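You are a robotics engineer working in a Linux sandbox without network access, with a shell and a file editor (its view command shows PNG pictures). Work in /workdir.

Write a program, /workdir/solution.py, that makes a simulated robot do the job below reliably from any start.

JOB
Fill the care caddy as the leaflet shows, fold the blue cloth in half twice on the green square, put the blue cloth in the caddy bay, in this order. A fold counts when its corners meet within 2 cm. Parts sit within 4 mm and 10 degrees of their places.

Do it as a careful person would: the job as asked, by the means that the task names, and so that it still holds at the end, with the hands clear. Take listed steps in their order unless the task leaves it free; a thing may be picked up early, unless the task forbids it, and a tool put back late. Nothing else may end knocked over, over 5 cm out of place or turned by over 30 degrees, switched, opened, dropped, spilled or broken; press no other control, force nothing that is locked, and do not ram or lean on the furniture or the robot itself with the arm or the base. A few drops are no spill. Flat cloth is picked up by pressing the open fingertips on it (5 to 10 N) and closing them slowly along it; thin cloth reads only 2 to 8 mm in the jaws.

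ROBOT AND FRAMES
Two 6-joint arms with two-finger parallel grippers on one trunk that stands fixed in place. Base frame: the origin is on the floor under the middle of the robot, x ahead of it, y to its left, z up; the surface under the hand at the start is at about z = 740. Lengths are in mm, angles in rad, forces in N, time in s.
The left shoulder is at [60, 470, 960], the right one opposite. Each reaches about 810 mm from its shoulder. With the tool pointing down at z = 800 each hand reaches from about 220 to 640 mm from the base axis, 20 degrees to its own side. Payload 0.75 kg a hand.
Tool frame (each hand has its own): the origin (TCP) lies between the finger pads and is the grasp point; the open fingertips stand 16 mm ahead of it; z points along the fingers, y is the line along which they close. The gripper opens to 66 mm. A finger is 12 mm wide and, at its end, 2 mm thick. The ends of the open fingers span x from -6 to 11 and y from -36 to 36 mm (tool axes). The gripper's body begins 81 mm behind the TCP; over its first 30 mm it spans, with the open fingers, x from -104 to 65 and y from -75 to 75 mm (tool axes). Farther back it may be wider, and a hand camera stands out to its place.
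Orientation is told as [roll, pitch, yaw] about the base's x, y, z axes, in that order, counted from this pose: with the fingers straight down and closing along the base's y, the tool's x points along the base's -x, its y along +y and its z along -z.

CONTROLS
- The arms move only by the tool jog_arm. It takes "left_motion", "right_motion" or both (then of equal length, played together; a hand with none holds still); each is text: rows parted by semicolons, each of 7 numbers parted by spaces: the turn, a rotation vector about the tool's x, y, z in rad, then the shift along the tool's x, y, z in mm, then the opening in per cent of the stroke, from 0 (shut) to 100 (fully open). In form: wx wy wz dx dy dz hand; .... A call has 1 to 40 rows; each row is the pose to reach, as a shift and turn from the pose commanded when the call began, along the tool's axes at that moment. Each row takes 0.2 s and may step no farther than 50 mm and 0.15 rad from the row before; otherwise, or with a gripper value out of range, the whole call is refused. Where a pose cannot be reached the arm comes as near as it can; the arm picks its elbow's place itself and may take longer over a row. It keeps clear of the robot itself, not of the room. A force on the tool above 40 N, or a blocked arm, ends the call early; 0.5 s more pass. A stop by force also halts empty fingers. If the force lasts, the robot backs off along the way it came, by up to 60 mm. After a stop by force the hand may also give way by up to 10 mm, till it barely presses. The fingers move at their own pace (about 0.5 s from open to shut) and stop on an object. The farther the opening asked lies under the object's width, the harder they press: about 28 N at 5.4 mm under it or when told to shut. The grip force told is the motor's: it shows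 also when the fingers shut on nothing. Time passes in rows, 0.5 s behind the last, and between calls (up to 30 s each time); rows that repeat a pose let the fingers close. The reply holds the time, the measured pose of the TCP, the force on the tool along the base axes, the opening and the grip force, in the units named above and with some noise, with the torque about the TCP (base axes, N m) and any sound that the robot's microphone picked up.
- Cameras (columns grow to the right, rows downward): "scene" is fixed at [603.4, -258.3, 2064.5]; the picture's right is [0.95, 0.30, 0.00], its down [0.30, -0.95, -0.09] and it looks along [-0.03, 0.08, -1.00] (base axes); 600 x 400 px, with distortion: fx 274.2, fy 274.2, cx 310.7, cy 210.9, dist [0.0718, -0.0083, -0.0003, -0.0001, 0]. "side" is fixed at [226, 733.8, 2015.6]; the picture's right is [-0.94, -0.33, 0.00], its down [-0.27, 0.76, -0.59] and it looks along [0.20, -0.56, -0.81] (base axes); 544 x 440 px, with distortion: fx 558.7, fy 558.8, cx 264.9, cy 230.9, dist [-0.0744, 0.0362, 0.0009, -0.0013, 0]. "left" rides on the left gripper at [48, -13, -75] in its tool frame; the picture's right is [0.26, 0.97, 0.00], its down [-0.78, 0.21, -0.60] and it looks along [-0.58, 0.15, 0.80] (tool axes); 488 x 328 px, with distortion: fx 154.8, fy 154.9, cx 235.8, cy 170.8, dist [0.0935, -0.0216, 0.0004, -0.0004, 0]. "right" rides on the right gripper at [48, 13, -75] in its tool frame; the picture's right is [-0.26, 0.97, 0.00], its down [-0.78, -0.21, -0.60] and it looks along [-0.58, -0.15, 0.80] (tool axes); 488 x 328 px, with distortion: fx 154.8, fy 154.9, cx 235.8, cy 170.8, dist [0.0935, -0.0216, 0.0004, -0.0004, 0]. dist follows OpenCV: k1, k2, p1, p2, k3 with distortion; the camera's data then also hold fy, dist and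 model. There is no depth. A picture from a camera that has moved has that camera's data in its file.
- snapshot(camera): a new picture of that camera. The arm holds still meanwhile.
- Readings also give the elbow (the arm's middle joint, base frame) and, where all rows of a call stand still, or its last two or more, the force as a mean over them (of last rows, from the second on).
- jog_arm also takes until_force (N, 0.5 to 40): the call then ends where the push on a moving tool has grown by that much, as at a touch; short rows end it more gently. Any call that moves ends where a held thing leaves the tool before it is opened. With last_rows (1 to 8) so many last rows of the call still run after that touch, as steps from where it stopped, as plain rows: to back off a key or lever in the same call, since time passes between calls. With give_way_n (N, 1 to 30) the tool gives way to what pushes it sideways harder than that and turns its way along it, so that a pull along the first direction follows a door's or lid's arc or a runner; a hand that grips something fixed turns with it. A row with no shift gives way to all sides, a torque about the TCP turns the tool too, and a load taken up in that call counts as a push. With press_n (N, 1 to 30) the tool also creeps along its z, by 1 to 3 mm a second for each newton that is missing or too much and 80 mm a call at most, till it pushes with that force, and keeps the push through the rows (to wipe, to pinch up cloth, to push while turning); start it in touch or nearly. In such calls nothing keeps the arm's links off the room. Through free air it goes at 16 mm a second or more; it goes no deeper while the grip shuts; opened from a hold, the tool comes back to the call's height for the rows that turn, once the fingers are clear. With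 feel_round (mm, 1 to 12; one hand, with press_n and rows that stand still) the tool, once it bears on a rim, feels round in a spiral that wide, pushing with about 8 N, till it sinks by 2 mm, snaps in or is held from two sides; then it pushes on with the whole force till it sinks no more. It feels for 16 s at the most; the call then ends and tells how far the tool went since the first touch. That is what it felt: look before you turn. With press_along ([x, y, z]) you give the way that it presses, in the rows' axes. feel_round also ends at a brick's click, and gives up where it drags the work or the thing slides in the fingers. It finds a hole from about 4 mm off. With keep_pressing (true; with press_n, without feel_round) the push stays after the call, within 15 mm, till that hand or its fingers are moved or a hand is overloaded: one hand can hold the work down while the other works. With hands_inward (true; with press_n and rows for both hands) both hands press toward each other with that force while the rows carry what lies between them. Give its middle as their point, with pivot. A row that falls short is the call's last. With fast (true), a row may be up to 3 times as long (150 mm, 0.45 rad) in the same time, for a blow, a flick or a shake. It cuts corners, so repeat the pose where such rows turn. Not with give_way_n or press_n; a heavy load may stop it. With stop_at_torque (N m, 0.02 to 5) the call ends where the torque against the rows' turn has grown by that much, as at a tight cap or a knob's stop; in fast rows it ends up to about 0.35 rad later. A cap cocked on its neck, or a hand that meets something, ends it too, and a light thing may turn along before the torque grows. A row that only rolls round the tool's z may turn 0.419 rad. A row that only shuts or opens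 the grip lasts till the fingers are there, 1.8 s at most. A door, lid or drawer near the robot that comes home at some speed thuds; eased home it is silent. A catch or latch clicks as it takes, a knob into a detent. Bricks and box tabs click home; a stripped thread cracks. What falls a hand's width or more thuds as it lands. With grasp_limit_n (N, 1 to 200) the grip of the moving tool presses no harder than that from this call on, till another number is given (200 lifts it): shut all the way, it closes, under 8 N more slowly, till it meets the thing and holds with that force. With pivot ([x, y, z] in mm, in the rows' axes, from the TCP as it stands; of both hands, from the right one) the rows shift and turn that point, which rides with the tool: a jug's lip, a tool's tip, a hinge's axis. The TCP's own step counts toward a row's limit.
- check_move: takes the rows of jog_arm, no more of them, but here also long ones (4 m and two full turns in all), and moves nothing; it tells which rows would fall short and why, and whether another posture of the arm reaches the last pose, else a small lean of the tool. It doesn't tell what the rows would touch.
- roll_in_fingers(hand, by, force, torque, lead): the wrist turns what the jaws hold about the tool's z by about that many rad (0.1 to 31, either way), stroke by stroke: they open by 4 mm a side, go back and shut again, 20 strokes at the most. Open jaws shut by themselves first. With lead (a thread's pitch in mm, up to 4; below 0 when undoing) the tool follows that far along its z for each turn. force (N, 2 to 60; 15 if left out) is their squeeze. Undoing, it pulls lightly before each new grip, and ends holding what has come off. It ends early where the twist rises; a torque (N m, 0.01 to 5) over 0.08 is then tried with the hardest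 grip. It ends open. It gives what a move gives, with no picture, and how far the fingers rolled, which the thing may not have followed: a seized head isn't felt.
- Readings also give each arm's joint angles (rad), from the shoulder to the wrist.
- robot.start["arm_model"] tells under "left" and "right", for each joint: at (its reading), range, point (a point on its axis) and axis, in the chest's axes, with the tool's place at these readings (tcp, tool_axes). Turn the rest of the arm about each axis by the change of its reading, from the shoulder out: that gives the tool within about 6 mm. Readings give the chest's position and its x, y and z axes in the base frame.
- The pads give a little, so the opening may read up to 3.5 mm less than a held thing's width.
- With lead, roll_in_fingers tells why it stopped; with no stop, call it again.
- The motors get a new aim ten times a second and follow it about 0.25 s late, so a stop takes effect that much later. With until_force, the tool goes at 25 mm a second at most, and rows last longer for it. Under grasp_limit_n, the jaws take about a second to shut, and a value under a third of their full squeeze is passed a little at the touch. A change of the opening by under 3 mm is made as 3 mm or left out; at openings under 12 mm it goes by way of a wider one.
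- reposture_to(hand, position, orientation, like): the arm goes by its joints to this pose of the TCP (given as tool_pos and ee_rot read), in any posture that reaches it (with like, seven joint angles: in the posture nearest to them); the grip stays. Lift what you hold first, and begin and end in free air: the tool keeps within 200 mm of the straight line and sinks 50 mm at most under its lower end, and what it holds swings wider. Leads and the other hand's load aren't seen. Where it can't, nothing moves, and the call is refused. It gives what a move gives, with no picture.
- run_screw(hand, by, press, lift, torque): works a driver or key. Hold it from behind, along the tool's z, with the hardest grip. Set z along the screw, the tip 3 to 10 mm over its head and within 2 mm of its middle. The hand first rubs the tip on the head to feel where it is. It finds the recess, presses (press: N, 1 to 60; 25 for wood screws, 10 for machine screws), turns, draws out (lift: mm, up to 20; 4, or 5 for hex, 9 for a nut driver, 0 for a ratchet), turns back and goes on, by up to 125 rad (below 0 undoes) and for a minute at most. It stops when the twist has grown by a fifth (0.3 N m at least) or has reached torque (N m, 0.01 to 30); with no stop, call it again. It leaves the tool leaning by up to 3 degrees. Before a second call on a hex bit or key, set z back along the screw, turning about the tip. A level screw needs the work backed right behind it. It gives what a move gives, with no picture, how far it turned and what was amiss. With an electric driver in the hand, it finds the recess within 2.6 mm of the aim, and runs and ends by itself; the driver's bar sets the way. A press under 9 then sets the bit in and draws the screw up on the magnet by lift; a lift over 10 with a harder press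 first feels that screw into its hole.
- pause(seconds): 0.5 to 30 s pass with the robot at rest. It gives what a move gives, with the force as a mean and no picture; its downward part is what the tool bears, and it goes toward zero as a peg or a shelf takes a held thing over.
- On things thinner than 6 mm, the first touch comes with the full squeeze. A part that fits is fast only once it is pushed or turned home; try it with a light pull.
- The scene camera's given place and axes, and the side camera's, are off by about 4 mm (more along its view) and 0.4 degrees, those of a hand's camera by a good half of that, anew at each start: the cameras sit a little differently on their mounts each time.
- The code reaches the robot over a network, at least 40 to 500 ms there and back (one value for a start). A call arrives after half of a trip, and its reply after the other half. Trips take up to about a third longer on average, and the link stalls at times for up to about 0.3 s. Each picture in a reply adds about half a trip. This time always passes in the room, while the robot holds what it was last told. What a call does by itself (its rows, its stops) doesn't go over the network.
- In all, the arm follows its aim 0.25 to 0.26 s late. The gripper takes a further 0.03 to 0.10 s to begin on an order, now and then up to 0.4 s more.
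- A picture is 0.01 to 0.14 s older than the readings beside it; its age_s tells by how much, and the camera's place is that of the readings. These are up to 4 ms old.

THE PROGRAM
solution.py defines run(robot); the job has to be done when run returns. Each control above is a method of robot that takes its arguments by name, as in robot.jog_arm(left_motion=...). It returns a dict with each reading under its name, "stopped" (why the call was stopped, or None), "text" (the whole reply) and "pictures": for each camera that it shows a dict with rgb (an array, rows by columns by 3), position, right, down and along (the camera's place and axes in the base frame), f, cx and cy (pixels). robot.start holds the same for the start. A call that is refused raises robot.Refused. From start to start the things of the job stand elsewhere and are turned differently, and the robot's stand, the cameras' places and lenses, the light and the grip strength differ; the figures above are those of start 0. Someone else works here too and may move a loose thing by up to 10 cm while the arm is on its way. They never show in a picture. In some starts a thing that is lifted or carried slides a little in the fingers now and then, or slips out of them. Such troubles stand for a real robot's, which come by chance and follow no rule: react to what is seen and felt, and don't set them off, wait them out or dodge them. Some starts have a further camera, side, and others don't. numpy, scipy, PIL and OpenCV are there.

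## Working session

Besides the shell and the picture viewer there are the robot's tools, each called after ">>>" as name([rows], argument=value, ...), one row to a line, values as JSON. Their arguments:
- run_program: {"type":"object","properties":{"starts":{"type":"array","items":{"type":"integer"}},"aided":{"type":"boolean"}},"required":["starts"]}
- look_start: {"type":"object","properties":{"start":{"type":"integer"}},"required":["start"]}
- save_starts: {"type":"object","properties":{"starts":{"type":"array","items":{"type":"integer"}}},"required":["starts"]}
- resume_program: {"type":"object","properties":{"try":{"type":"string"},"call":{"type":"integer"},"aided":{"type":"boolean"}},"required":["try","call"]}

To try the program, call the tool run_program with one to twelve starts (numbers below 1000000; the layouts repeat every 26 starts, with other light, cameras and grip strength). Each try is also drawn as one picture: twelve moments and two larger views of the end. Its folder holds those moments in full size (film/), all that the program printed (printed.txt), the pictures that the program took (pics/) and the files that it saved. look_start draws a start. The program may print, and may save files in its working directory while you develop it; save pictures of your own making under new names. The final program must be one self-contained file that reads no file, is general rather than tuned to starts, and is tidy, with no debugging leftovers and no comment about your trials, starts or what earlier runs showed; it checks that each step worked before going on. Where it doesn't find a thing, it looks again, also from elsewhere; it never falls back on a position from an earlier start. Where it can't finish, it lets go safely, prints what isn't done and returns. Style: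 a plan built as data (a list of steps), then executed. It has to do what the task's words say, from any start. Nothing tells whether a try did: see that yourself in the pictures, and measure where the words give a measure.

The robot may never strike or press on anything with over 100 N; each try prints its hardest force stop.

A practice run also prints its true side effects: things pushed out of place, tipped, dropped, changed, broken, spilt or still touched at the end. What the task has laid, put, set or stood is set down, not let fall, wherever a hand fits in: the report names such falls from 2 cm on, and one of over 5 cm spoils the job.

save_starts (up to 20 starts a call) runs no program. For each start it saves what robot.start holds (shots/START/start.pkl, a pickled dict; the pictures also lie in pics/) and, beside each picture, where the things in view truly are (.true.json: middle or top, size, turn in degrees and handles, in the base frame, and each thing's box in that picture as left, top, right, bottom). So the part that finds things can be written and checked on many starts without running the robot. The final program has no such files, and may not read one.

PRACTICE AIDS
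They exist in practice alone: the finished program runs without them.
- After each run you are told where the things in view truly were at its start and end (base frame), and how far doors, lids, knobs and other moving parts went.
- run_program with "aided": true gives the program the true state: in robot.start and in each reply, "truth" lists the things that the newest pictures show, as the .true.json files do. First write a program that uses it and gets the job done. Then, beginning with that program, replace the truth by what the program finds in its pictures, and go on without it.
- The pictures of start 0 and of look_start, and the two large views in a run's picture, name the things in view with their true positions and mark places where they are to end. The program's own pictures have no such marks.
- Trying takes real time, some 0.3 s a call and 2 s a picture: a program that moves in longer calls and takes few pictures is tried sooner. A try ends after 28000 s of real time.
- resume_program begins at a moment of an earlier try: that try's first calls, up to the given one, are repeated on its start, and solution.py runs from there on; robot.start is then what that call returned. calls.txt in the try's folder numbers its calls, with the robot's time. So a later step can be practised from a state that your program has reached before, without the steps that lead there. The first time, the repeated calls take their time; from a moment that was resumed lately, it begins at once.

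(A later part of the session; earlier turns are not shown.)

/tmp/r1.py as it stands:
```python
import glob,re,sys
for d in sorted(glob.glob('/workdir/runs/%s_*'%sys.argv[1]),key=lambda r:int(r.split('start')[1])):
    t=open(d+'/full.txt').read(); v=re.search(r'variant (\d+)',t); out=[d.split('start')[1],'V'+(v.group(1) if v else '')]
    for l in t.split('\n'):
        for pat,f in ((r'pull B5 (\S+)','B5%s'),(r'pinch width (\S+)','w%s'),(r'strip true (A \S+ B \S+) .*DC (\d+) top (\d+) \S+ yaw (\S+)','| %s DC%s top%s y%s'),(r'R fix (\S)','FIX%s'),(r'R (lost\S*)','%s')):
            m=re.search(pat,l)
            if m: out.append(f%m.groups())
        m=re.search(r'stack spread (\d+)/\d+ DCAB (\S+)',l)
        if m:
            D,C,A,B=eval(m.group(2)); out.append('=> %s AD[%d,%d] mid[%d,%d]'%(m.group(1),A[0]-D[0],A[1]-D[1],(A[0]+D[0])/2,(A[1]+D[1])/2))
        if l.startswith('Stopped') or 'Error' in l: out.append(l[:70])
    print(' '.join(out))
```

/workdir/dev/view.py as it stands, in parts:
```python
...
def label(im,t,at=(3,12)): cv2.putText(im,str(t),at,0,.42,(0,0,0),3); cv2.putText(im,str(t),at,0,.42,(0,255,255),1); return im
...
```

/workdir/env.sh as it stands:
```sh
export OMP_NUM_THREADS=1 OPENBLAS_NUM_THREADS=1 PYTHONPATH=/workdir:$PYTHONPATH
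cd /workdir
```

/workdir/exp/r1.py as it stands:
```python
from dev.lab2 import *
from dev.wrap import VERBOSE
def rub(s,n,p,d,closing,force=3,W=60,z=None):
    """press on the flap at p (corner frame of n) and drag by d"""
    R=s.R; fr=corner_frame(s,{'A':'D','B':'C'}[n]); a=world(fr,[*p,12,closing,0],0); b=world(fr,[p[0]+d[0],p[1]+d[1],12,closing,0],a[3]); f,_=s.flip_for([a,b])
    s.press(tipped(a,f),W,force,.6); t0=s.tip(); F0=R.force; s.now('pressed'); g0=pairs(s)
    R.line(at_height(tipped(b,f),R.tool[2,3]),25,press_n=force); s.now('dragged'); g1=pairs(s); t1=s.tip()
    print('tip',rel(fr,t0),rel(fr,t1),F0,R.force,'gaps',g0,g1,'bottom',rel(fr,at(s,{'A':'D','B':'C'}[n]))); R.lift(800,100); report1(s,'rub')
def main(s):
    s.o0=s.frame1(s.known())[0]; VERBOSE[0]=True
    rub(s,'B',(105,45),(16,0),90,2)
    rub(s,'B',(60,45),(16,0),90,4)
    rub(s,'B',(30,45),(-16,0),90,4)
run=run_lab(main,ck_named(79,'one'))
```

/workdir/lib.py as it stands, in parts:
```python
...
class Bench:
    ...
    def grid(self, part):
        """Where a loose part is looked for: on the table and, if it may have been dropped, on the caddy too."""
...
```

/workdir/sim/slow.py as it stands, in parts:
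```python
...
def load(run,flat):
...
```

View /workdir/v/a.png

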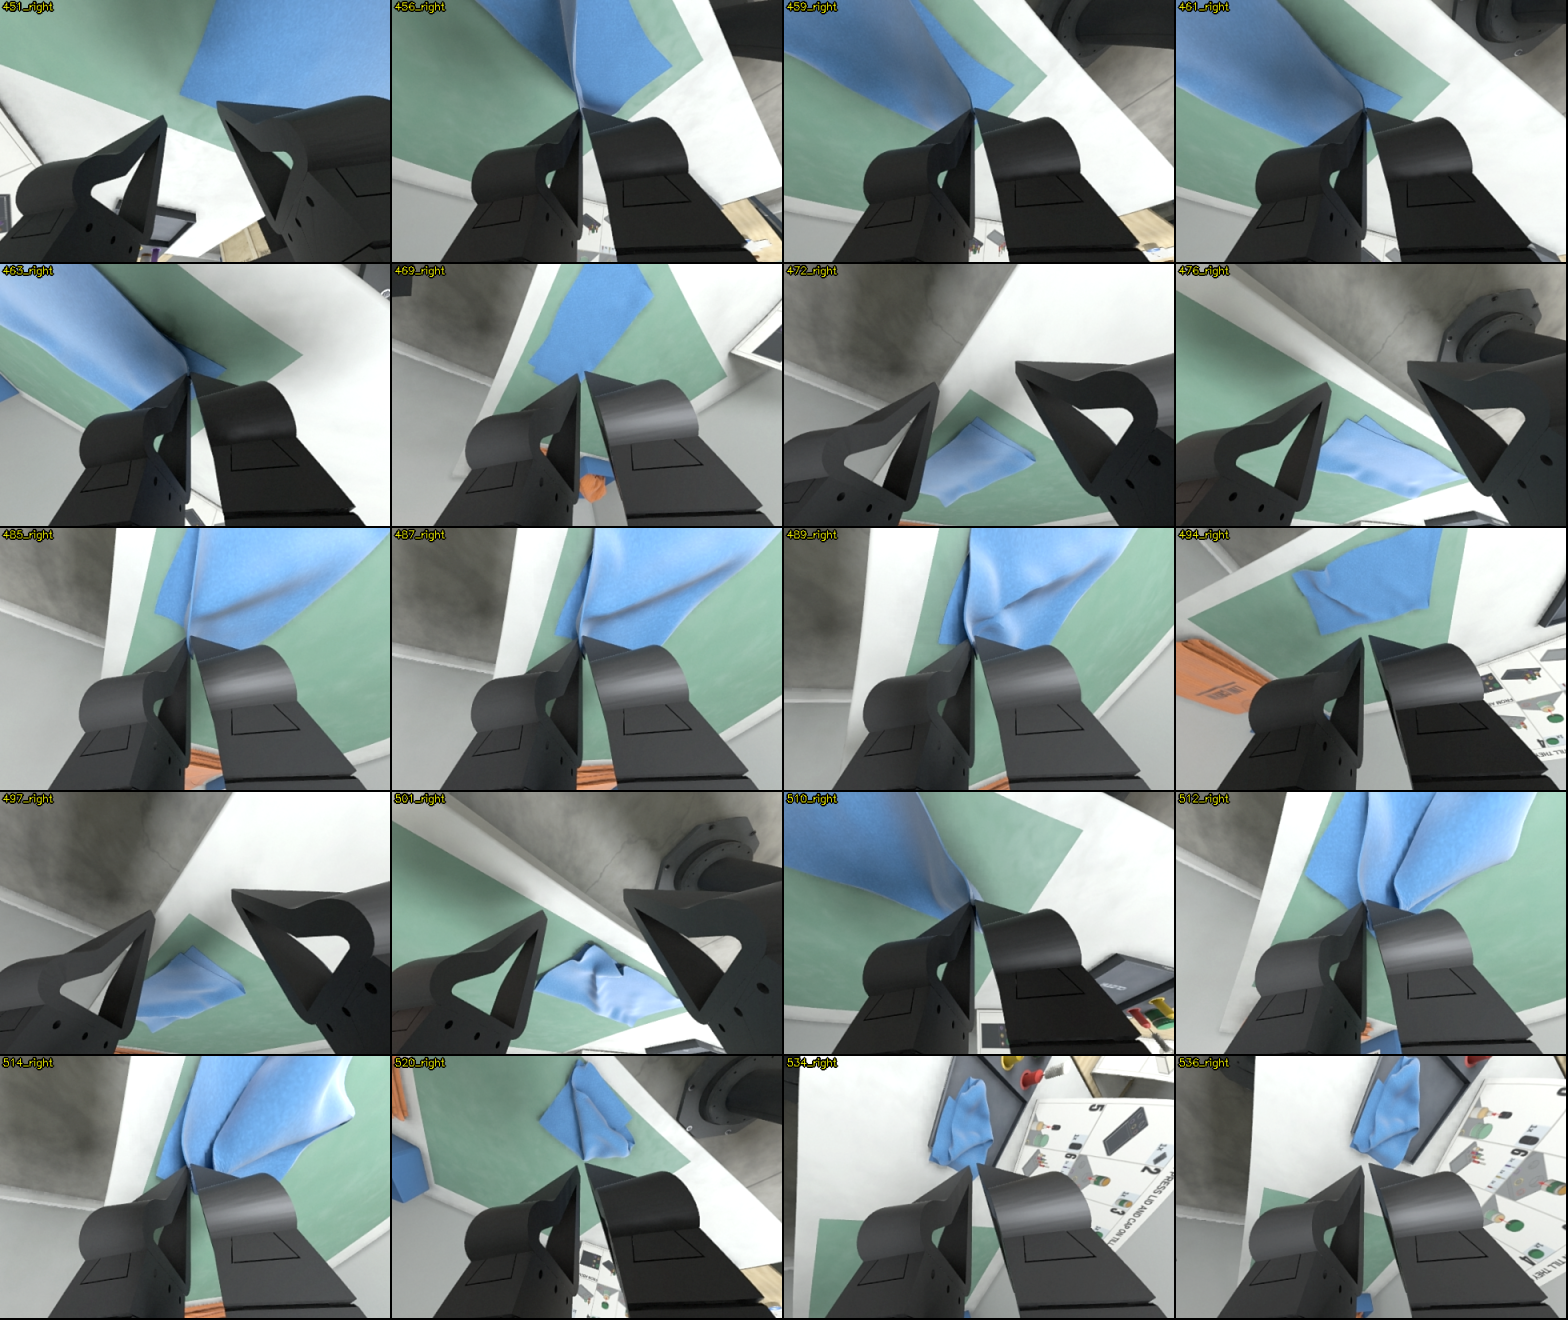

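View /workdir/v/b.png

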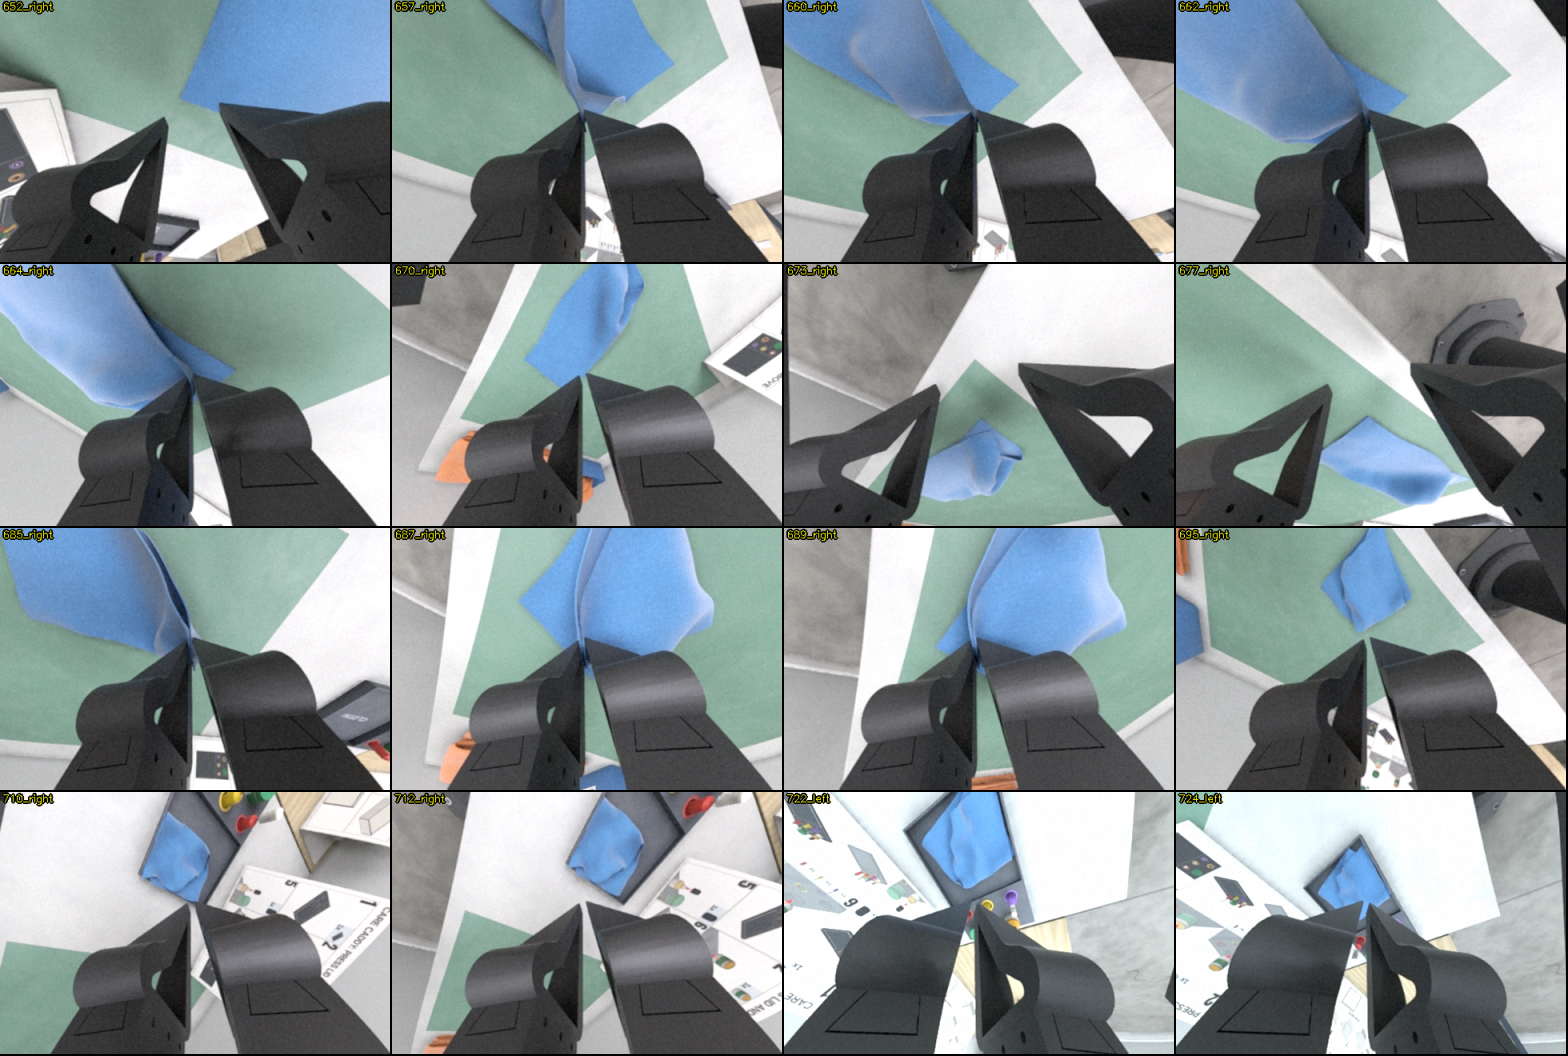

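```bash
cd /workdir && . env.sh && grep -hE "R stack" runs/125_*/full.txt | cut -c10-120 | head -40; cat /tmp/st2.py | head -30; ls exp | tr '\n' ' '
```

```text
 spread 20/23 DCAB [[7,2,10],[1,6,1],[-11,10,16],[-1,-6,2]] top 25 open 0.3 from bay [-113,-644]
 spread 24/28 DCAB [[4,-3,31],[-1,7,6],[-17,8,17],[1,-7,3]] top 49 open 0.26 from bay [-52,-54]
 spread 19/31 DCAB [[8,-4,18],[2,10,5],[0,6,32],[-2,-10,5]] top 37 open 0.28 from bay [-14,-11]
 spread 22/23 DCAB [[7,-6,12],[2,10,5],[-12,6,20],[-2,-10,5]] top 39 open 0.29 from bay [1,-11]
 spread 11/17 DCAB [[5,-2,6],[1,4,1],[-5,2,17],[-1,-4,3]] top 25 open 0.29 from bay [-66,-641]
 spread 9/34 DCAB [[4,-4,27],[-2,4,5],[-2,2,39],[2,-4,24]] top 39 open 0.28 from bay [-33,-28]
 spread 13/18 DCAB [[4,-4,11],[0,6,5],[-6,-2,20],[0,-6,6]] top 30 open 0.3 from bay [-1,-7]
 spread 20/23 DCAB [[6,-2,5],[4,9,1],[-8,0,18],[-4,-9,1]] top 30 open 0.3 from bay [-116,-593]
 spread 22/25 DCAB [[18,0,33],[0,10,23],[-4,0,44],[0,-10,25]] top 50 open 0.27 from bay [-34,-51]
 spread 22/26 DCAB [[17,-4,10],[3,10,5],[-5,-2,23],[-3,-10,5]] top 40 open 0.3 from bay [-5,-14]
 spread 18/24 DCAB [[7,0,9],[-4,0,1],[12,-9,16],[4,0,3]] top 35 open 0.27 from bay [-121,-537]
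 spread 18/23 DCAB [[4,-1,15],[-4,0,5],[12,-9,19],[4,0,7]] top 42 open 0.26 from bay [4,-2]
 spread 14/17 DCAB [[-6,8,12],[-4,-2,1],[6,2,14],[4,2,3]] top 34 open 0.28 from bay [-97,-575]
 spread 20/22 DCAB [[-14,6,30],[-4,-2,27],[6,6,38],[4,2,27]] top 41 open 0.26 from bay [-22,-33]
 spread 21/23 DCAB [[-13,8,8],[-5,0,5],[7,2,18],[5,0,7]] top 38 open 0.29 from bay [0,-13]
 spread 17/21 DCAB [[4,0,6],[6,2,1],[-10,6,13],[-6,-2,1]] top 33 open 0.3 from bay [-163,-561]
 spread 16/23 DCAB [[2,2,37],[5,6,25],[-9,4,43],[-5,-6,34]] top 43 open 0.27 from bay [-36,-35]
 spread 10/18 DCAB [[3,-4,8],[-1,2,1],[-7,-2,18],[1,-2,2]] top 37 open 0.27 from bay [-158,-671]
 spread 18/18 DCAB [[-4,-10,4],[-2,2,1],[-14,-10,5],[2,-2,1]] top 49 open 0.24 from bay [-83,-77]
 spread 20/23 DCAB [[-10,-6,15],[-4,0,5],[-14,-8,17],[4,0,6]] top 48 open 0.28 from bay [-20,-18]
 spread 15/20 DCAB [[5,-4,13],[5,2,1],[-9,0,15],[-5,-2,2]] top 38 open 0.29 from bay [-67,-635]
 spread 29/30 DCAB [[3,-8,33],[9,6,20],[-17,-6,30],[-9,-6,18]] top 43 open 0.27 from bay [-48,-36]
 spread 18/23 DCAB [[8,-10,10],[4,7,5],[-8,-7,19],[-4,-7,6]] top 35 open 0.28 from bay [-11,-9]
 spread 11/18 DCAB [[8,-4,6],[0,4,1],[2,4,18],[0,-4,2]] top 32 open 0.28 from bay [-104,-558]
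 spread 16/18 DCAB [[8,-7,10],[-2,5,5],[2,1,22],[2,-5,6]] top 46 open 0.26 from bay [-6,-8]
 spread 16/21 DCAB [[0,5,11],[-6,-1,1],[10,2,14],[6,1,2]] top 35 open 0.28 from bay [-107,-570]
 spread 14/29 DCAB [[-4,6,25],[-6,0,5],[8,2,30],[6,0,6]] top 39 open 0.27 from bay [-21,-27]
 spread 18/22 DCAB [[-5,2,13],[-7,1,5],[10,-4,18],[7,-1,7]] top 38 open 0.27 from bay [-8,-10]
 spread 7/18 DCAB [[-2,6,15],[2,0,1],[2,2,19],[-2,0,2]] top 39 open 0.27 from bay [-110,-594]
 spread 11/14 DCAB [[-3,6,41],[1,0,36],[6,8,45],[-1,0,37]] top 47 open 0.26 from bay [-7,-35]
 spread 10/21 DCAB [[-2,10,17],[0,0,5],[4,8,24],[0,0,6]] top 49 open 0.27 from bay [-3,-13]
 spread 9/15 DCAB [[0,-2,13],[0,2,1],[-2,6,14],[0,-2,2]] top 31 open 0.29 from bay [-155,-581]
 spread 9/26 DCAB [[0,2,31],[-2,0,5],[-3,8,27],[2,0,6]] top 47 open 0.26 from bay [-20,-29]
import glob,re,numpy as np
np.set_printoptions(linewidth=200,suppress=True,precision=1)
rows=[]
for d in sorted(glob.glob('/workdir/runs/*_start*')):
    try: t=open(d+'/full.txt').read()
    except: continue
    m=re.search(r'checkpoint \d+ dragged',t)
    if not m: continue
    pat=r'stack spread (\d+)/\d+ DCAB (\S+) top \S+ open \S+ from bay (\S+)'
    pre=re.findall(pat,t[:m.start()]); post=re.findall(pat,t[m.end():])
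    if not pre or not post: continue
    a,b,c=pre[-1],post[0],post[-1]
    if int(a[0])>24: continue
    A,B,C=(np.array(eval(q[1])) for q in (a,b,c))
    w=re.findall(r'pinch width (\S+)',t[:m.start()])[-1]
    print(d.split('/')[-1],a[0],b[0],c[0],'n',len(post),'w',w,'D',A[0],C[0],'A',A[2],C[2],'B-C',(A[3]-A[1])[:2],(C[3]-C[1])[:2],b[2],c[2])
    rows.append(np.r_[(C-A)[0,:2],(C-A)[2,:2],((C-A)[3]-(C-A)[1])[:2],int(c[0])-int(a[0])])
rows=np.array(rows); print(len(rows),rows.mean(0),np.median(rows,0),rows.std(0))
all.py b1.py b2.py b3.py b4.py b5.py bag1.py c1.py c10.py c2.py c3.py c4.py c5.py c6.py c7.py c8.py c9.py cloth1.py cloth10.py cloth11.py cloth12.py cloth13.py cloth14.py cloth15.py cloth16.py cloth17.py cloth2.py cloth3.py cloth4.py cloth5.py cloth6.py cloth7.py cloth8.py cloth9.py fast1.py feel.py fill1.py fold1.py fold2.py fold3.py fold4.py fold5.py fold6.py fold7.py fold8.py fold9.py hand1.py hand2.py hand3.py hand4.py hang1.py hang2.py k1.py k2.py m1.py model.py r1.py r2.py survey1.py t1.py t2.py two1.py 
```

```bash
cd /workdir && . env.sh && python -m dev.seq 128_start2023 386 462 4 v/a.png .8; python -m dev.seq 128_start2019 417 517 5 v/b.png .65
```

```text
(no output)
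```

View /workdir/v/a.png

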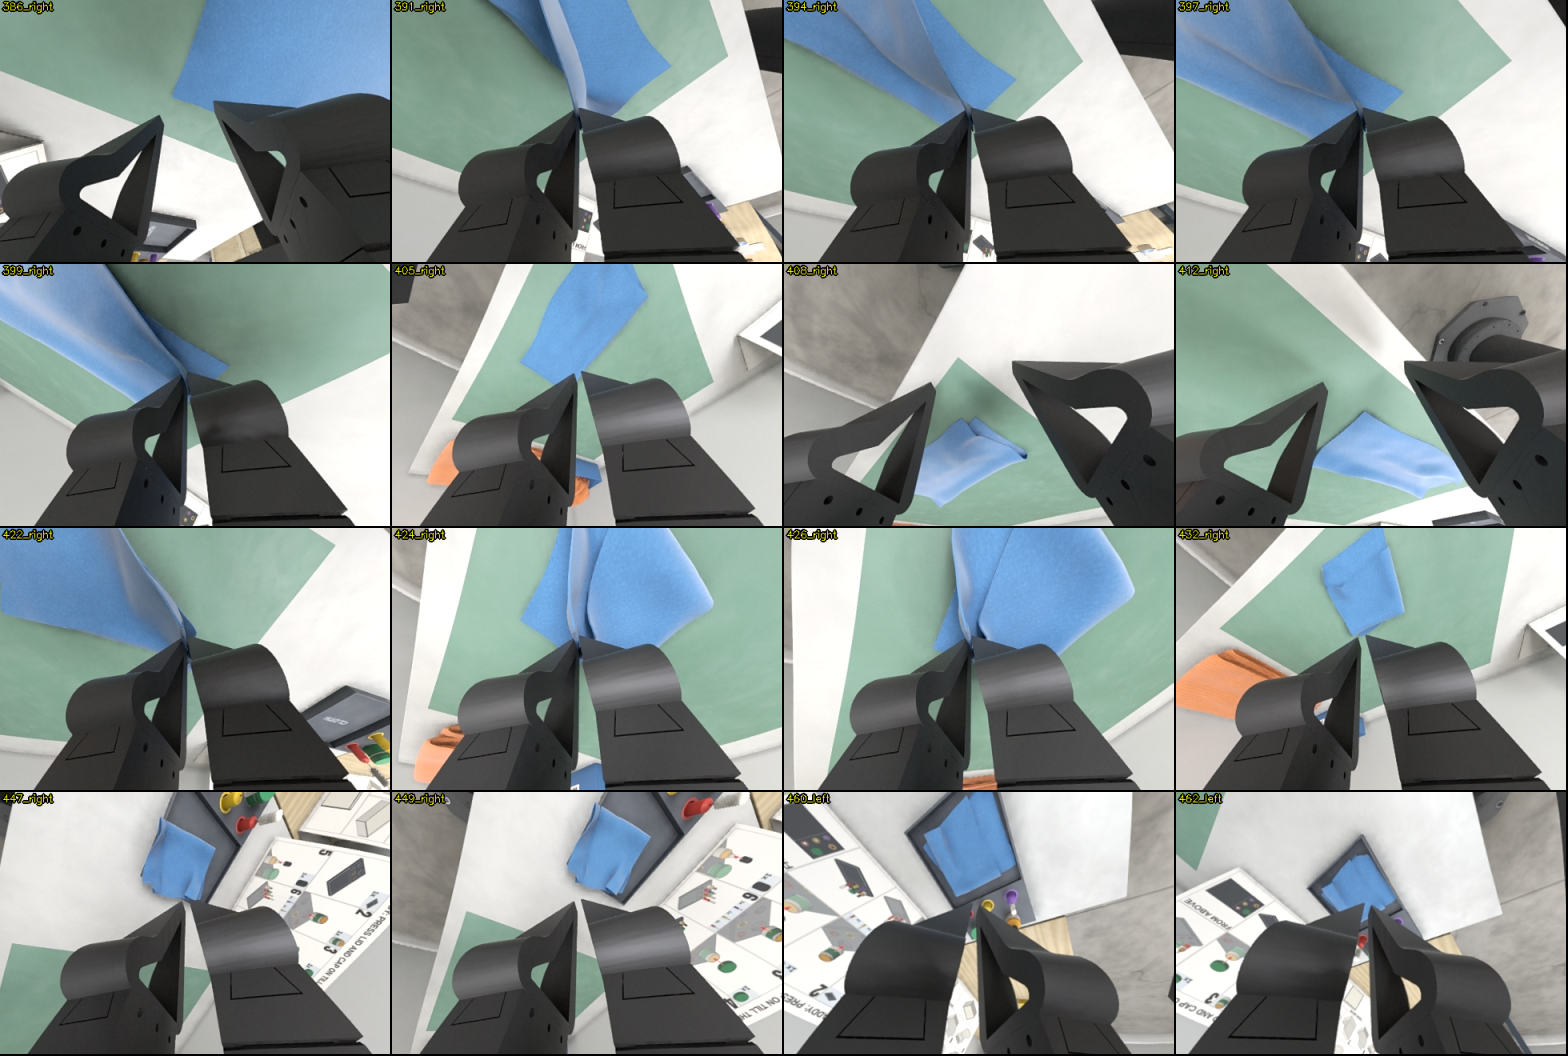

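View /workdir/v/b.png

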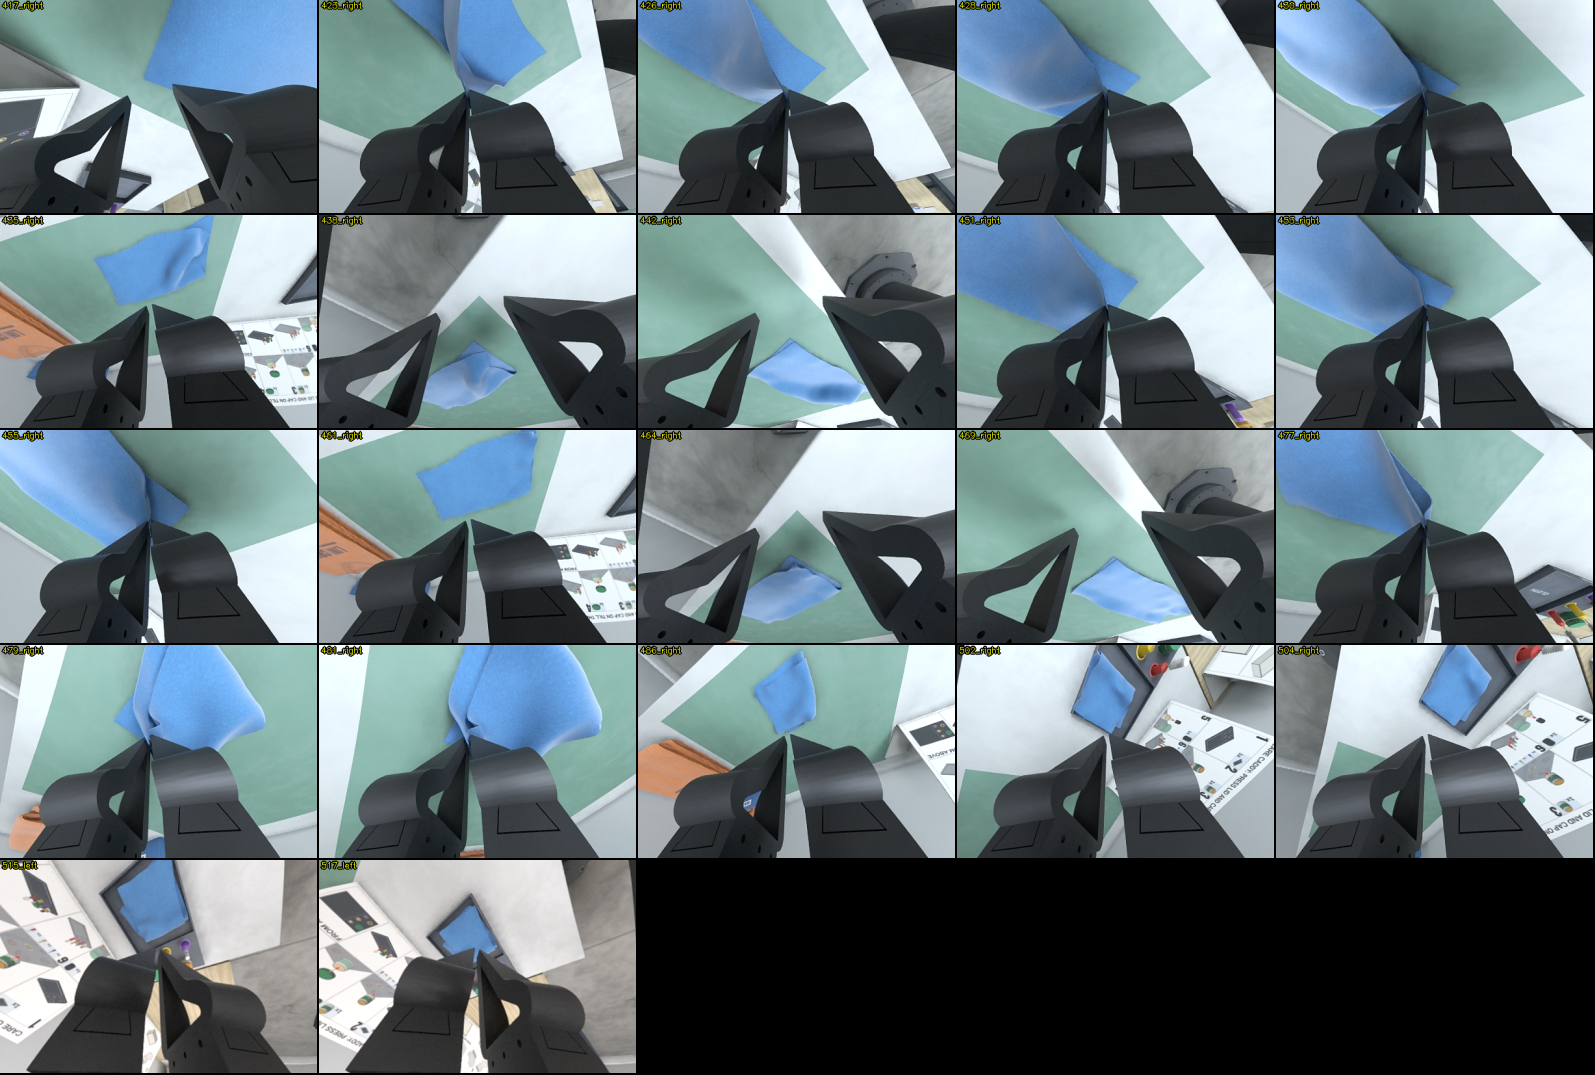

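```bash
cd /workdir && . env.sh && cat > /tmp/cl.py <<'EOF'
import sys,glob,cv2,json,numpy as np
from dev.view import *
ims=[]
for d in sorted(glob.glob('/workdir/runs/%s_*'%sys.argv[1])):
    fs=sorted(glob.glob(d+'/pics/*_right.png')); P=np.array([json.load(open(f[:-3]+'json'))['position'] for f in fs]); n=np.array([int(f.split('/')[-1][:3]) for f in fs])
    # lift picture: the first of 4 pictures on the way down over the square
    i=[k for k in range(len(fs)-5) if n[k]>200 and P[k,1]<-250 and 940<P[k,2]<1010 and P[k,2]>P[k+1,2]+25 and P[k+1,2]>P[k+2,2]+25 and P[k+2,2]>P[k+3,2]+10 and n[k+3]-n[k]<=8][0]
    print(d[-4:],n[i-1:i+16]-n[i],P[i].round())
    for k in (i,i+4):
        im=cv2.imread(fs[k]).astype(np.float32); im=(im/np.percentile(im,97)).clip(0,1)**.8*255; ims.append(label(im[:170,100:380].astype(np.uint8).copy(),d[-4:]+' '+str(n[i+1]-n[i])))
grid(ims,6,sc=.95)
EOF
python /tmp/cl.py 128
```

```text
2006 [-7  0  2  4  6 11 14 18 28 30 32 38 54 56] [ 414. -451.  984.]
2008 [-6  0  3  5  7 15 18 22 32 34 36 42 45 49 60 62 64] [ 422. -469.  982.]
2009 [-6  0  3  5  7 13 16 20 29 31 33 38 51 53] [ 433. -471.  981.]
2012 [-6  0  3  5  7 13 17 21 30 32 34 36 42 45 49 57 59] [ 414. -517.  984.]
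2013 [-5  0  3  5  7 13 16 20 28 30 32 38 53 55] [ 412. -457.  986.]
2015 [-6  0  3  5  7 13 16 21 30 32 34 40 53 55] [ 417. -441.  984.]
2017 [-6  0  2  4  6 12 15 19 29 31 33 39 52 54] [ 419. -450.  985.]
2018 [-6  0  2  4  6 13 16 20 29 31 33 38 52 54] [ 409. -449.  986.]
2019 [-6  0  3  5  7 12 15 19 28 30 32 38 41 46 54 56 58] [ 414. -448.  987.]
2021 [-5  0  3  5  7 13 16 20 29 31 33 38 41 45 54 56 58] [ 433. -482.  982.]
2022 [-6  0  2  4  6 13 16 20 30 32 34 40 55 57] [ 402. -443.  981.]
2023 [-5  0  3  6  8 14 17 21 31 33 35 41 56 58] [ 421. -450.  985.]
```

View /workdir/v/a.png

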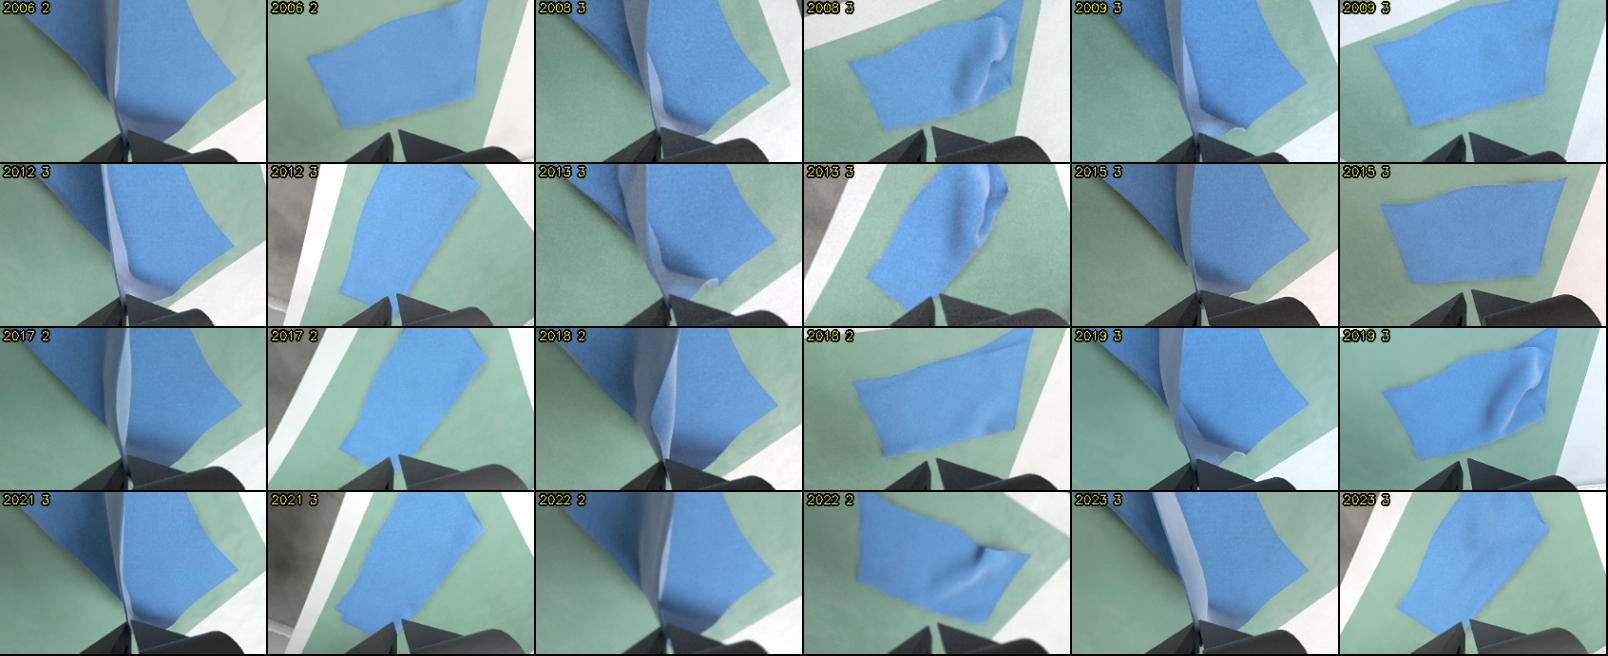

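```bash
cd /workdir && . env.sh && for n in 118 119 120 121 122 123; do echo "== $n"; python /tmp/r1.py $n | cut -c1-210; done
```

```text
== 118
1097 V0 w1.3 | A [3,8] B [-18,-4] DC281 top37 y1 w2.2 => 21 AD[-16,4] mid[-4,2]
1099 V0 w2.2 | A [-18,13] B [-16,-7] DC281 top21 y-1 w3.1 => 31 AD[-6,27] mid[17,5]
1100 V0 w1.9 | A [-8,12] B [42,0] DC281 top22 y-2 w2.6 => 41 AD[-18,-1] mid[9,7]
1116 V0 w1.9 | A [-8,9] B [-9,-3] DC281 top20 y2 w3.8 => 15 AD[-12,5] mid[-4,-2]
1123 V1 w2.1 | A [16,4] B [10,0] DC282 top16 y7 w2.5 => 11 AD[2,-8] mid[-3,2]
1125 V1 w1.7 | A [-4,16] B [72,2] DC281 top28 y-0 w33.3 => 73 AD[-10,13] mid[5,3]
1126 V1 w2.3 | A [0,10] B [1,-4] DC281 top19 y2 w33.6 => 16 AD[-16,0] mid[6,0]
1142 V1 w2.0 | A [6,13] B [23,-10] DC281 top21 y2 w2.3 => 24 AD[-3,-2] mid[-3,-1]
1149 V2 w2.0 | A [16,0] B [3,3] DC282 top17 y4 w2.3 => 13 AD[3,-7] mid[2,8]
1151 V2 w2.0 | A [1,11] B [3,-2] DC282 top19 y-1 w2.9 => 19 AD[-1,2] mid[16,-1]
1152 V2 w2.0 | A [5,12] B [13,-7] DC282 top17 y1 w4.0 => 16 AD[-8,6] mid[-2,-1]
1168 V2 w2.0 | A [19,1] B [2,6] DC282 top17 y10 w2.0 | A [23,3] B [3,5] DC269 top17 y6 w2.5 => 11 AD[9,-6] mid[-5,-2]
== 119
1170 V0 w1.9 | A [19,9] B [7,10] DC280 top21 y11 w2.2 => 132 AD[-20,-114] mid[26,65]
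1171 V0 w1.8 | A [6,6] B [-1,-3] DC281 top39 y5 w3.4 => 13 AD[-4,7] mid[7,6]
1172 V0 w1.8 | A [18,12] B [2,-8] DC278 top41 y2 w3.9 => 10 AD[-4,-5] mid[-6,0]
1176 V0 w2.0 | A [11,1] B [2,2] DC281 top18 y6 | A [10,1] B [2,1] DC281 top18 y6 w3.4 => 9 AD[4,-8] mid[-3,4]
1180 V0 w1.8 | A [18,4] B [11,-1] DC281 top17 y10 w3.4 => 16 AD[14,-3] mid[-3,2]
1184 V0 w2.2 | A [3,8] B [5,-4] DC279 top18 y3 w4.0 => 11 AD[-8,3] mid[-4,-1]
1185 V0 w1.7 | A [-10,13] B [-5,-6] DC282 top18 y4 w1.9 | A [-13,17] B [-4,-9] DC269 top18 y1 w2.4 => 34 AD[-34,4] mid[6,-4]
1188 V0 w1.7 | A [9,4] B [2,-1] DC281 top19 y5 w3.9 => 4 AD[-4,0] mid[0,2]
1189 V0 w1.8 | A [8,13] B [22,-9] DC279 top21 y-2 w2.9 => 24 AD[-8,-2] mid[-2,1]
1191 V0 w1.8 | A [8,13] B [24,-12] DC281 top20 y2 w3.9 => 27 AD[-4,4] mid[-6,-2]
1192 V0 w2.4 | A [-8,9] B [-1,-12] DC277 top19 y-0 w2.4 => 17 AD[-14,8] mid[-1,0]
1193 V0 w1.7 | A [-17,10] B [-4,-13] DC276 top18 y2 w1.7 | A [-10,17] B [-4,-12] DC269 top18 y-3 w3.1 => 26 AD[-23,12] mid[-5,-2]
== 120
1099 V IndexError: list index out of range
== 121
1099 V | A [-19,16] B [-9,-13] DC281 top16 y-1
== 122
1253 V0 w2.0 B5[15,-5] | A [15,7] B [14,-4] DC282 top18 y7 w2.5 => 16 AD[0,-6] mid[-6,-4]
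1255 V0 w1.6 B5[35,-21] B5[29,-14] B5[26,-10] B5[13,13] | A [13,16] B [13,12] DC281 top30 y0 w2.6 => 33 AD[1,0] mid[21,-18]
1256 V0 w2.3 B5[31,-17] B5[26,-10] B5[12,15] | A [17,19] B [13,15] DC281 top31 y2 w1.7 => 254 AD[26,-246] mid[3,125]
1272 V0 w1.8 B5[9,6] | A [22,1] B [9,5] DC282 top17 y10 w2.2 => 202 AD[85,-174] mid[-26,101]
1279 V1 w1.8 B5[10,-8] | A [6,15] B [10,-8] DC281 top24 y-3 w2.5 => 18 AD[-9,8] mid[4,-2]
1281 V1 w1.9 B5[13,-5] | A [13,6] B [11,-3] DC280 top17 y3 w3.6 => 13 AD[4,-2] mid[-5,1]
1282 V1 w1.9 B5[21,-8] B5[13,9] | A [21,4] B [12,3] DC282 top18 y10 | A [21,3] B [13,3] DC282 top18 y9 w1.9 => 201 AD[67,-178] mid[-21,105]
1298 V1 w2.0 B5[13,-4] | A [14,3] B [9,-2] DC281 top16 y5 w5.5 => 11 AD[-2,-2] mid[5,4]
1305 V2 w1.8 B5[28,-13] B5[23,-4] B5[16,26] | A [35,12] B [15,26] DC282 top42 y5 w3.2 => 29 AD[26,-9] mid[7,-2]
1307 V2 w1.9 B5[5,-5] | A [7,9] B [2,-3] DC281 top30 y-0 w4.3 => 19 AD[0,13] mid[6,8]
1308 V2 w2.0 B5[0,1] | A [1,8] B [-2,-1] DC281 top20 y-2 w2.4 => 12 AD[-10,6] mid[0,4]
1324 V2 w2.1 B5[1,4] | A [-13,28] B [-1,1] DC282 top23 y2 w1.8 => 23 AD[-17,14] mid[5,1]
== 123
1272 V w2.5 => 20 AD[18,-7] mid[-4,8]
```

```bash
cd /workdir && grep -il "undo\|unfold" exp/* old/* runs/*/solution.py 2>/dev/null | sed -E 's/_start.*//' | sort | uniq -c; for n in $(grep -il "undo\|unfold" runs/*/solution.py | sed -E 's/_start.*//' | sort -u | tail -3); do d=$(ls -d ${n}_* | head -1); echo "#### $d"; tail -n +5 $d/solution.py | cut -c1-220 | head -60; done
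```

```text
      1 exp/fast1.py
      1 exp/fold1.py
      1 exp/fold7.py
      1 old/cal.pkl
      9 runs/044
      6 runs/053
      1 runs/073
     12 runs/128
#### runs/053_start1
from dev.fold import *
def first(s,back):
    R=s.R; c=s.name(); A,D,B,C=s.order; inw=flat(c[C]-c[A]); fr=s.frame1(c); f=0
    def st(tag):
        c=s.now(tag); o,x,y=fr=s.frame1(c); t=rel(fr,s.tip()); b=ri([(c[B]-c[C])@x,(c[B]-c[C])@y,c[B,2]-TABLE]); print('  ',tag,'tip',t,'A',ri([(c[A]-s.tip())@v for v in(x,y,UP)]),'B',b,'C',rel(fr0,c[C])[:2],'D',rel(fr0,
    def go(W,fr,speed):
        ws=[s.at]
        for w in W: ws.append(world(fr,w,ws[-1][3]))
        s.go(ws,f,speed); s.at=ws[-1]
    fr0=fr; s.at=np.r_[c[A]+34*inw,bearing(inw),-2]
    if not s.take(c[A],inw,f): s.let_go(40); return False
    print('   back',back,s.info,R.width)
    go([[137,-31,50,205,0],[-30+back,-28,84,195,0],[-8+back/2,38,122,170,0],[0,92,36,140,0]],fr,151); fr,b,t=st('p4'); y=92
    for k in range(6):
        if b[0]<4 or y>130: break
        y+=np.clip(b[0]/2.5,4,12); go([[0,y,30,140,0]],fr,80); fr,b,t=st('p4')
    go([[125,25,140,140,0]],fr,151); fr,b,t=st('p5'); z=140
    for k in range(3):
        if b[1]>-5: break
        z+=np.clip(-b[1]*1.2,10,18); go([[125,25,z,140,0]],fr,80); fr,b,t=st('p5')
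    go([[43,106,67,140,0]],fr,151); fr,b,t=st('p6'); go([[15,123,17,130,15]],fr,85); fr,b,t=st('p7'); s.let_go(); whole(s,'one')
    print('ONE back',back,s.gaps1(),s.truth['top_z']-TABLE); return True
def unfold(s):
    A,D,B,C=s.order; c=s.known(); o,x,y=s.frame1(c)
    s.carry(c[A],unit(x-y),s.frame1,[[143,-31,60,335,0],[295,-28,84,345,0],[285,38,122,370,0],[285,135,24,400,10]],'undo',151,track=False,tilt=1)
    for k in range(3):
        bad,j,home=s.stray(); c=s.known(); d=(home-c[j])*[1,1,0]; print('    stray %.0f %.0f'%(bad,norm(d)),s.truth['top_z']-TABLE,s.truth['lies_open'])
        if bad<40 and norm(d)<18 and s.truth['top_z']<TABLE+24: return True
        if bad>70 or norm(d)<18: return False
        n=unit(d); out=flat(home-c[(j+2)%4]); inw=-(out-2*(out@n)*n); fr=(c[j]*[1,1,0]+[0,0,TABLE],n,np.cross(UP,n)); L=norm(d); a=bearing(inw)-bearing(n); e=near(bearing(out)-bearing(n),a)
        s.carry(c[j],inw,lambda c:fr,[[L*.3,0,30+L*.35,a,0],[L*.7,0,30+L*.35,e,0],[L-10*np.cos(np.radians(e)),-10*np.sin(np.radians(e)),18,e,10]],'fix',110,track=False,tilt=1)
    return False
def main(s):
    for t in range(5):
        s.onto_square(); s.ck('flat')
        if not first(s,(0,20)[(t+s.start)%2]): continue
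        s.ck('one')
        if t==4 or not unfold(s): break
run=run_lab(main)


run=recorded(run)
#### runs/073_start7
from dev.fold import *
def P(W): return [[*w,180,0] for w in W]
V=[([[225,0,75]],[[135,0,135],[25,0,50],[22,0,35]]),
   ([[225,0,75],[150,0,115]],[[30,0,55],[20,0,35]]),
   ([[245,0,25]],[[120,0,75],[5,0,50],[20,0,30]]),
   ([[252,0,15]],[[200,0,140],[60,0,150],[15,0,35]]),
   ([[225,0,75]],[[100,0,140],[-20,0,80],[22,0,35]]),
   ([[225,0,75],[150,0,115],[90,0,100],[20,0,35]],[])]
def main(s):
    watch(s,s.centre); f=take_edge(s,P([[140,0,120],[20,0,20]])); both(s,'held',scene=False); print(short1(s)); fr0=s.frame1(s.known())
    for k,(slow,fast) in enumerate(V):
        stroke(s,P(slow),f,120)
        if fast: dash(s,P(fast),f)
        both(s,'V%d'%k,scene=False); print(k,short1(s))
        stroke_in(s,fr0,P([[60,0,100],[150,0,130],[240,0,80],[265,0,15]]),f,150); both(s,'undo',scene=False); print('   undo',short1(s))
    s.let_go()
run=run_lab(main,ck_named(54,'flat'))


run=recorded(run)
#### runs/128_start2006
import contextlib
import copy
import itertools
from dataclasses import dataclass, field

import cv2
import numpy as np
from scipy import ndimage
from scipy.spatial.transform import Rotation

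TABLE = 740.0                     # height of the table top
DECK = TABLE + 20                 # height of the caddy's top face
FLOOR = TABLE + 4                 # height of the floor of its bay and pockets
UP = np.array([0.0, 0.0, 1.0])


class Trouble(Exception):
    """A step did not work out."""


class Flaw(Exception):
    """A step was carried out but did not come out well; the job can go on."""


# ---------------------------------------------------------------- geometry

def turn(vector):
    return cv2.Rodrigues(np.asarray(vector, float))[0]


def turn_vector(matrix):
    return Rotation.from_matrix(matrix[:3, :3]).as_rotvec()


def pose(point=(0, 0, 0), axes=None):
    result = np.eye(4)
    result[:3, 3] = point
    if axes is not None:
        result[:3, :3] = axes
    return result


def flat_pose(x, y, yaw, z=TABLE):
    return pose([x, y, z], turn([0, 0, yaw]))


def inverse(frame):
    return pose(-frame[:3, :3].T @ frame[:3, 3], frame[:3, :3].T)


def apply(frame, points):
    return np.asarray(points, float) @ frame[:3, :3].T + frame[:3, 3]


def shifted(frame, shift):
    return pose(frame[:3, 3] + shift, frame[:3, :3])


def at_height(frame, height):
    return shifted(frame, (height - frame[2, 3]) * UP)
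```

```bash
cd /workdir && for d in runs/053_* runs/044_*; do echo "## $d"; grep -E "ONE|stray|undo|fix|Error" $d/full.txt | cut -c1-170 | head -14; done | head -120
```

```text
## runs/053_start1
ONE back 20 [[17, -5], [3, -1]] 17.0
    stray 157 49 24.0 0.66
## runs/053_start18
ONE back 0 [[-1, -17], [114, 20]] 31.0
    stray 59 115 20.0 0.79
    stray 158 203 48.0 0.56
## runs/053_start24
ONE back 0 [[5, -29], [-8, 3]] 38.0
    stray 128 206 37.0 0.64
## runs/053_start5
ONE back 20 [[40, 0], [-1, 9]] 34.0
    stray 13 64 28.0 0.96
    stray 11 20 18.0 1.0
    stray 11 20 18.0 1.0
## runs/053_start7
ONE back 20 [[1, -27], [-12, 33]] 32.0
    stray 86 147 23.0 0.74
## runs/053_start8
ONE back 0 [[63, 2], [18, 9]] 33.0
    stray 290 51 38.0 0.64
## runs/044_start1
## runs/044_start18
    s.carry(c[A],unit(x-y),s.frame1,[[65,-9,141,342,2],[188,12,86,319,-12],[244,0,101,384,3],[300,150,30,415,3]],'undo',129,track=False,tilt=0)
## runs/044_start19
## runs/044_start24
## runs/044_start27
  fix EMPTY 0.0
## runs/044_start44
## runs/044_start5
## runs/044_start7
## runs/044_start8
    s.carry(c[A],unit(x-y),s.frame1,[[65,-9,141,342,2],[188,12,86,319,-12],[244,0,101,384,3],[300,150,30,415,3]],'undo',129,track=False,tilt=0)
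```

```bash
cd /workdir && . env.sh && grep -v "^   \[" runs/053_start1/full.txt | cut -c1-200 | tail -22; grep -E "^   \[" runs/053_*/full.txt | grep -i "force\|N" | cut -c1-200 | head -5; python - <<'EOF'
import cv2,glob
from dev.view import grid
grid([cv2.imread(d+'/film.png')[600:,:640] for d in sorted(glob.glob('/workdir/runs/053_*'))],3,sc=.8)
EOF
```

```text
calibrated on 17 pictures; 86% of the left camera's edges fit, 75% of the right camera's edges fit
== checkpoint 57 flat
   back 20 in 33 2.1
   p4 tip [-7, 86, 38] A [-3, -3, 8] B [14, -29, 1] C [2, -134] D [6, 146]
   p4 tip [1, 98, 32] A [-2, -2, 8] B [5, -21, 1] C [2, -133] D [6, 146]
   p4 tip [0, 102, 32] A [-2, -3, 8] B [3, -19, 1] C [2, -133] D [6, 146]
   p5 tip [122, 26, 142] A [-3, -3, 9] B [3, -7, 2] C [2, -133] D [6, 146]
   p5 tip [123, 26, 149] A [-3, -2, 9] B [3, -2, 3] C [2, -133] D [6, 146]
   p6 tip [44, 107, 67] A [-3, -2, 8] B [3, -1, 2] C [2, -132] D [6, 146]
   p7 tip [32, 114, 46] A [-4, -1, 8] B [3, -2, 2] C [2, -131] D [6, 147]
ONE back 20 [[17, -5], [3, -1]] 17.0
== checkpoint 79 one
    end [[293, 140, 24], [102, 162, 1], [232, -112, 22], [85, -111, 1]] top 24.0
    stray 157 49 24.0 0.66
calls 88 wall 226 cpu 7
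runs/053_start1/full.txt:   [74] None ['right hand out of reach, approached as far as the arm can: row 4 (row 4: joint 6 at its end (1 is at the shoulder); short by 8.0 mm and 0.052 rad)']
runs/053_start18/full.txt:   [68] None ['right hand out of reach, approached as far as the arm can: row 4 (row 4: joint 6 at its end (1 is at the shoulder); short by 10.0 mm and 0.035 rad)']
runs/053_start18/full.txt:   [81] stopped in row 5 (right hand): the force on the tool passed its limit at 40 N (the readings are from after the stop); the commanded pose is now the measured one ['rig
runs/053_start18/full.txt:   [88] stopped in row 18 (right hand): the force on the tool passed its limit at 40 N (the readings are from after the stop); the commanded pose is now the measured one ['st
runs/053_start24/full.txt:   [61] None ['right hand out of reach, approached as far as the arm can: row 4 (row 4: joint 6 at its end (1 is at the shoulder); short by 7.0 mm and 0.035 rad)']
```

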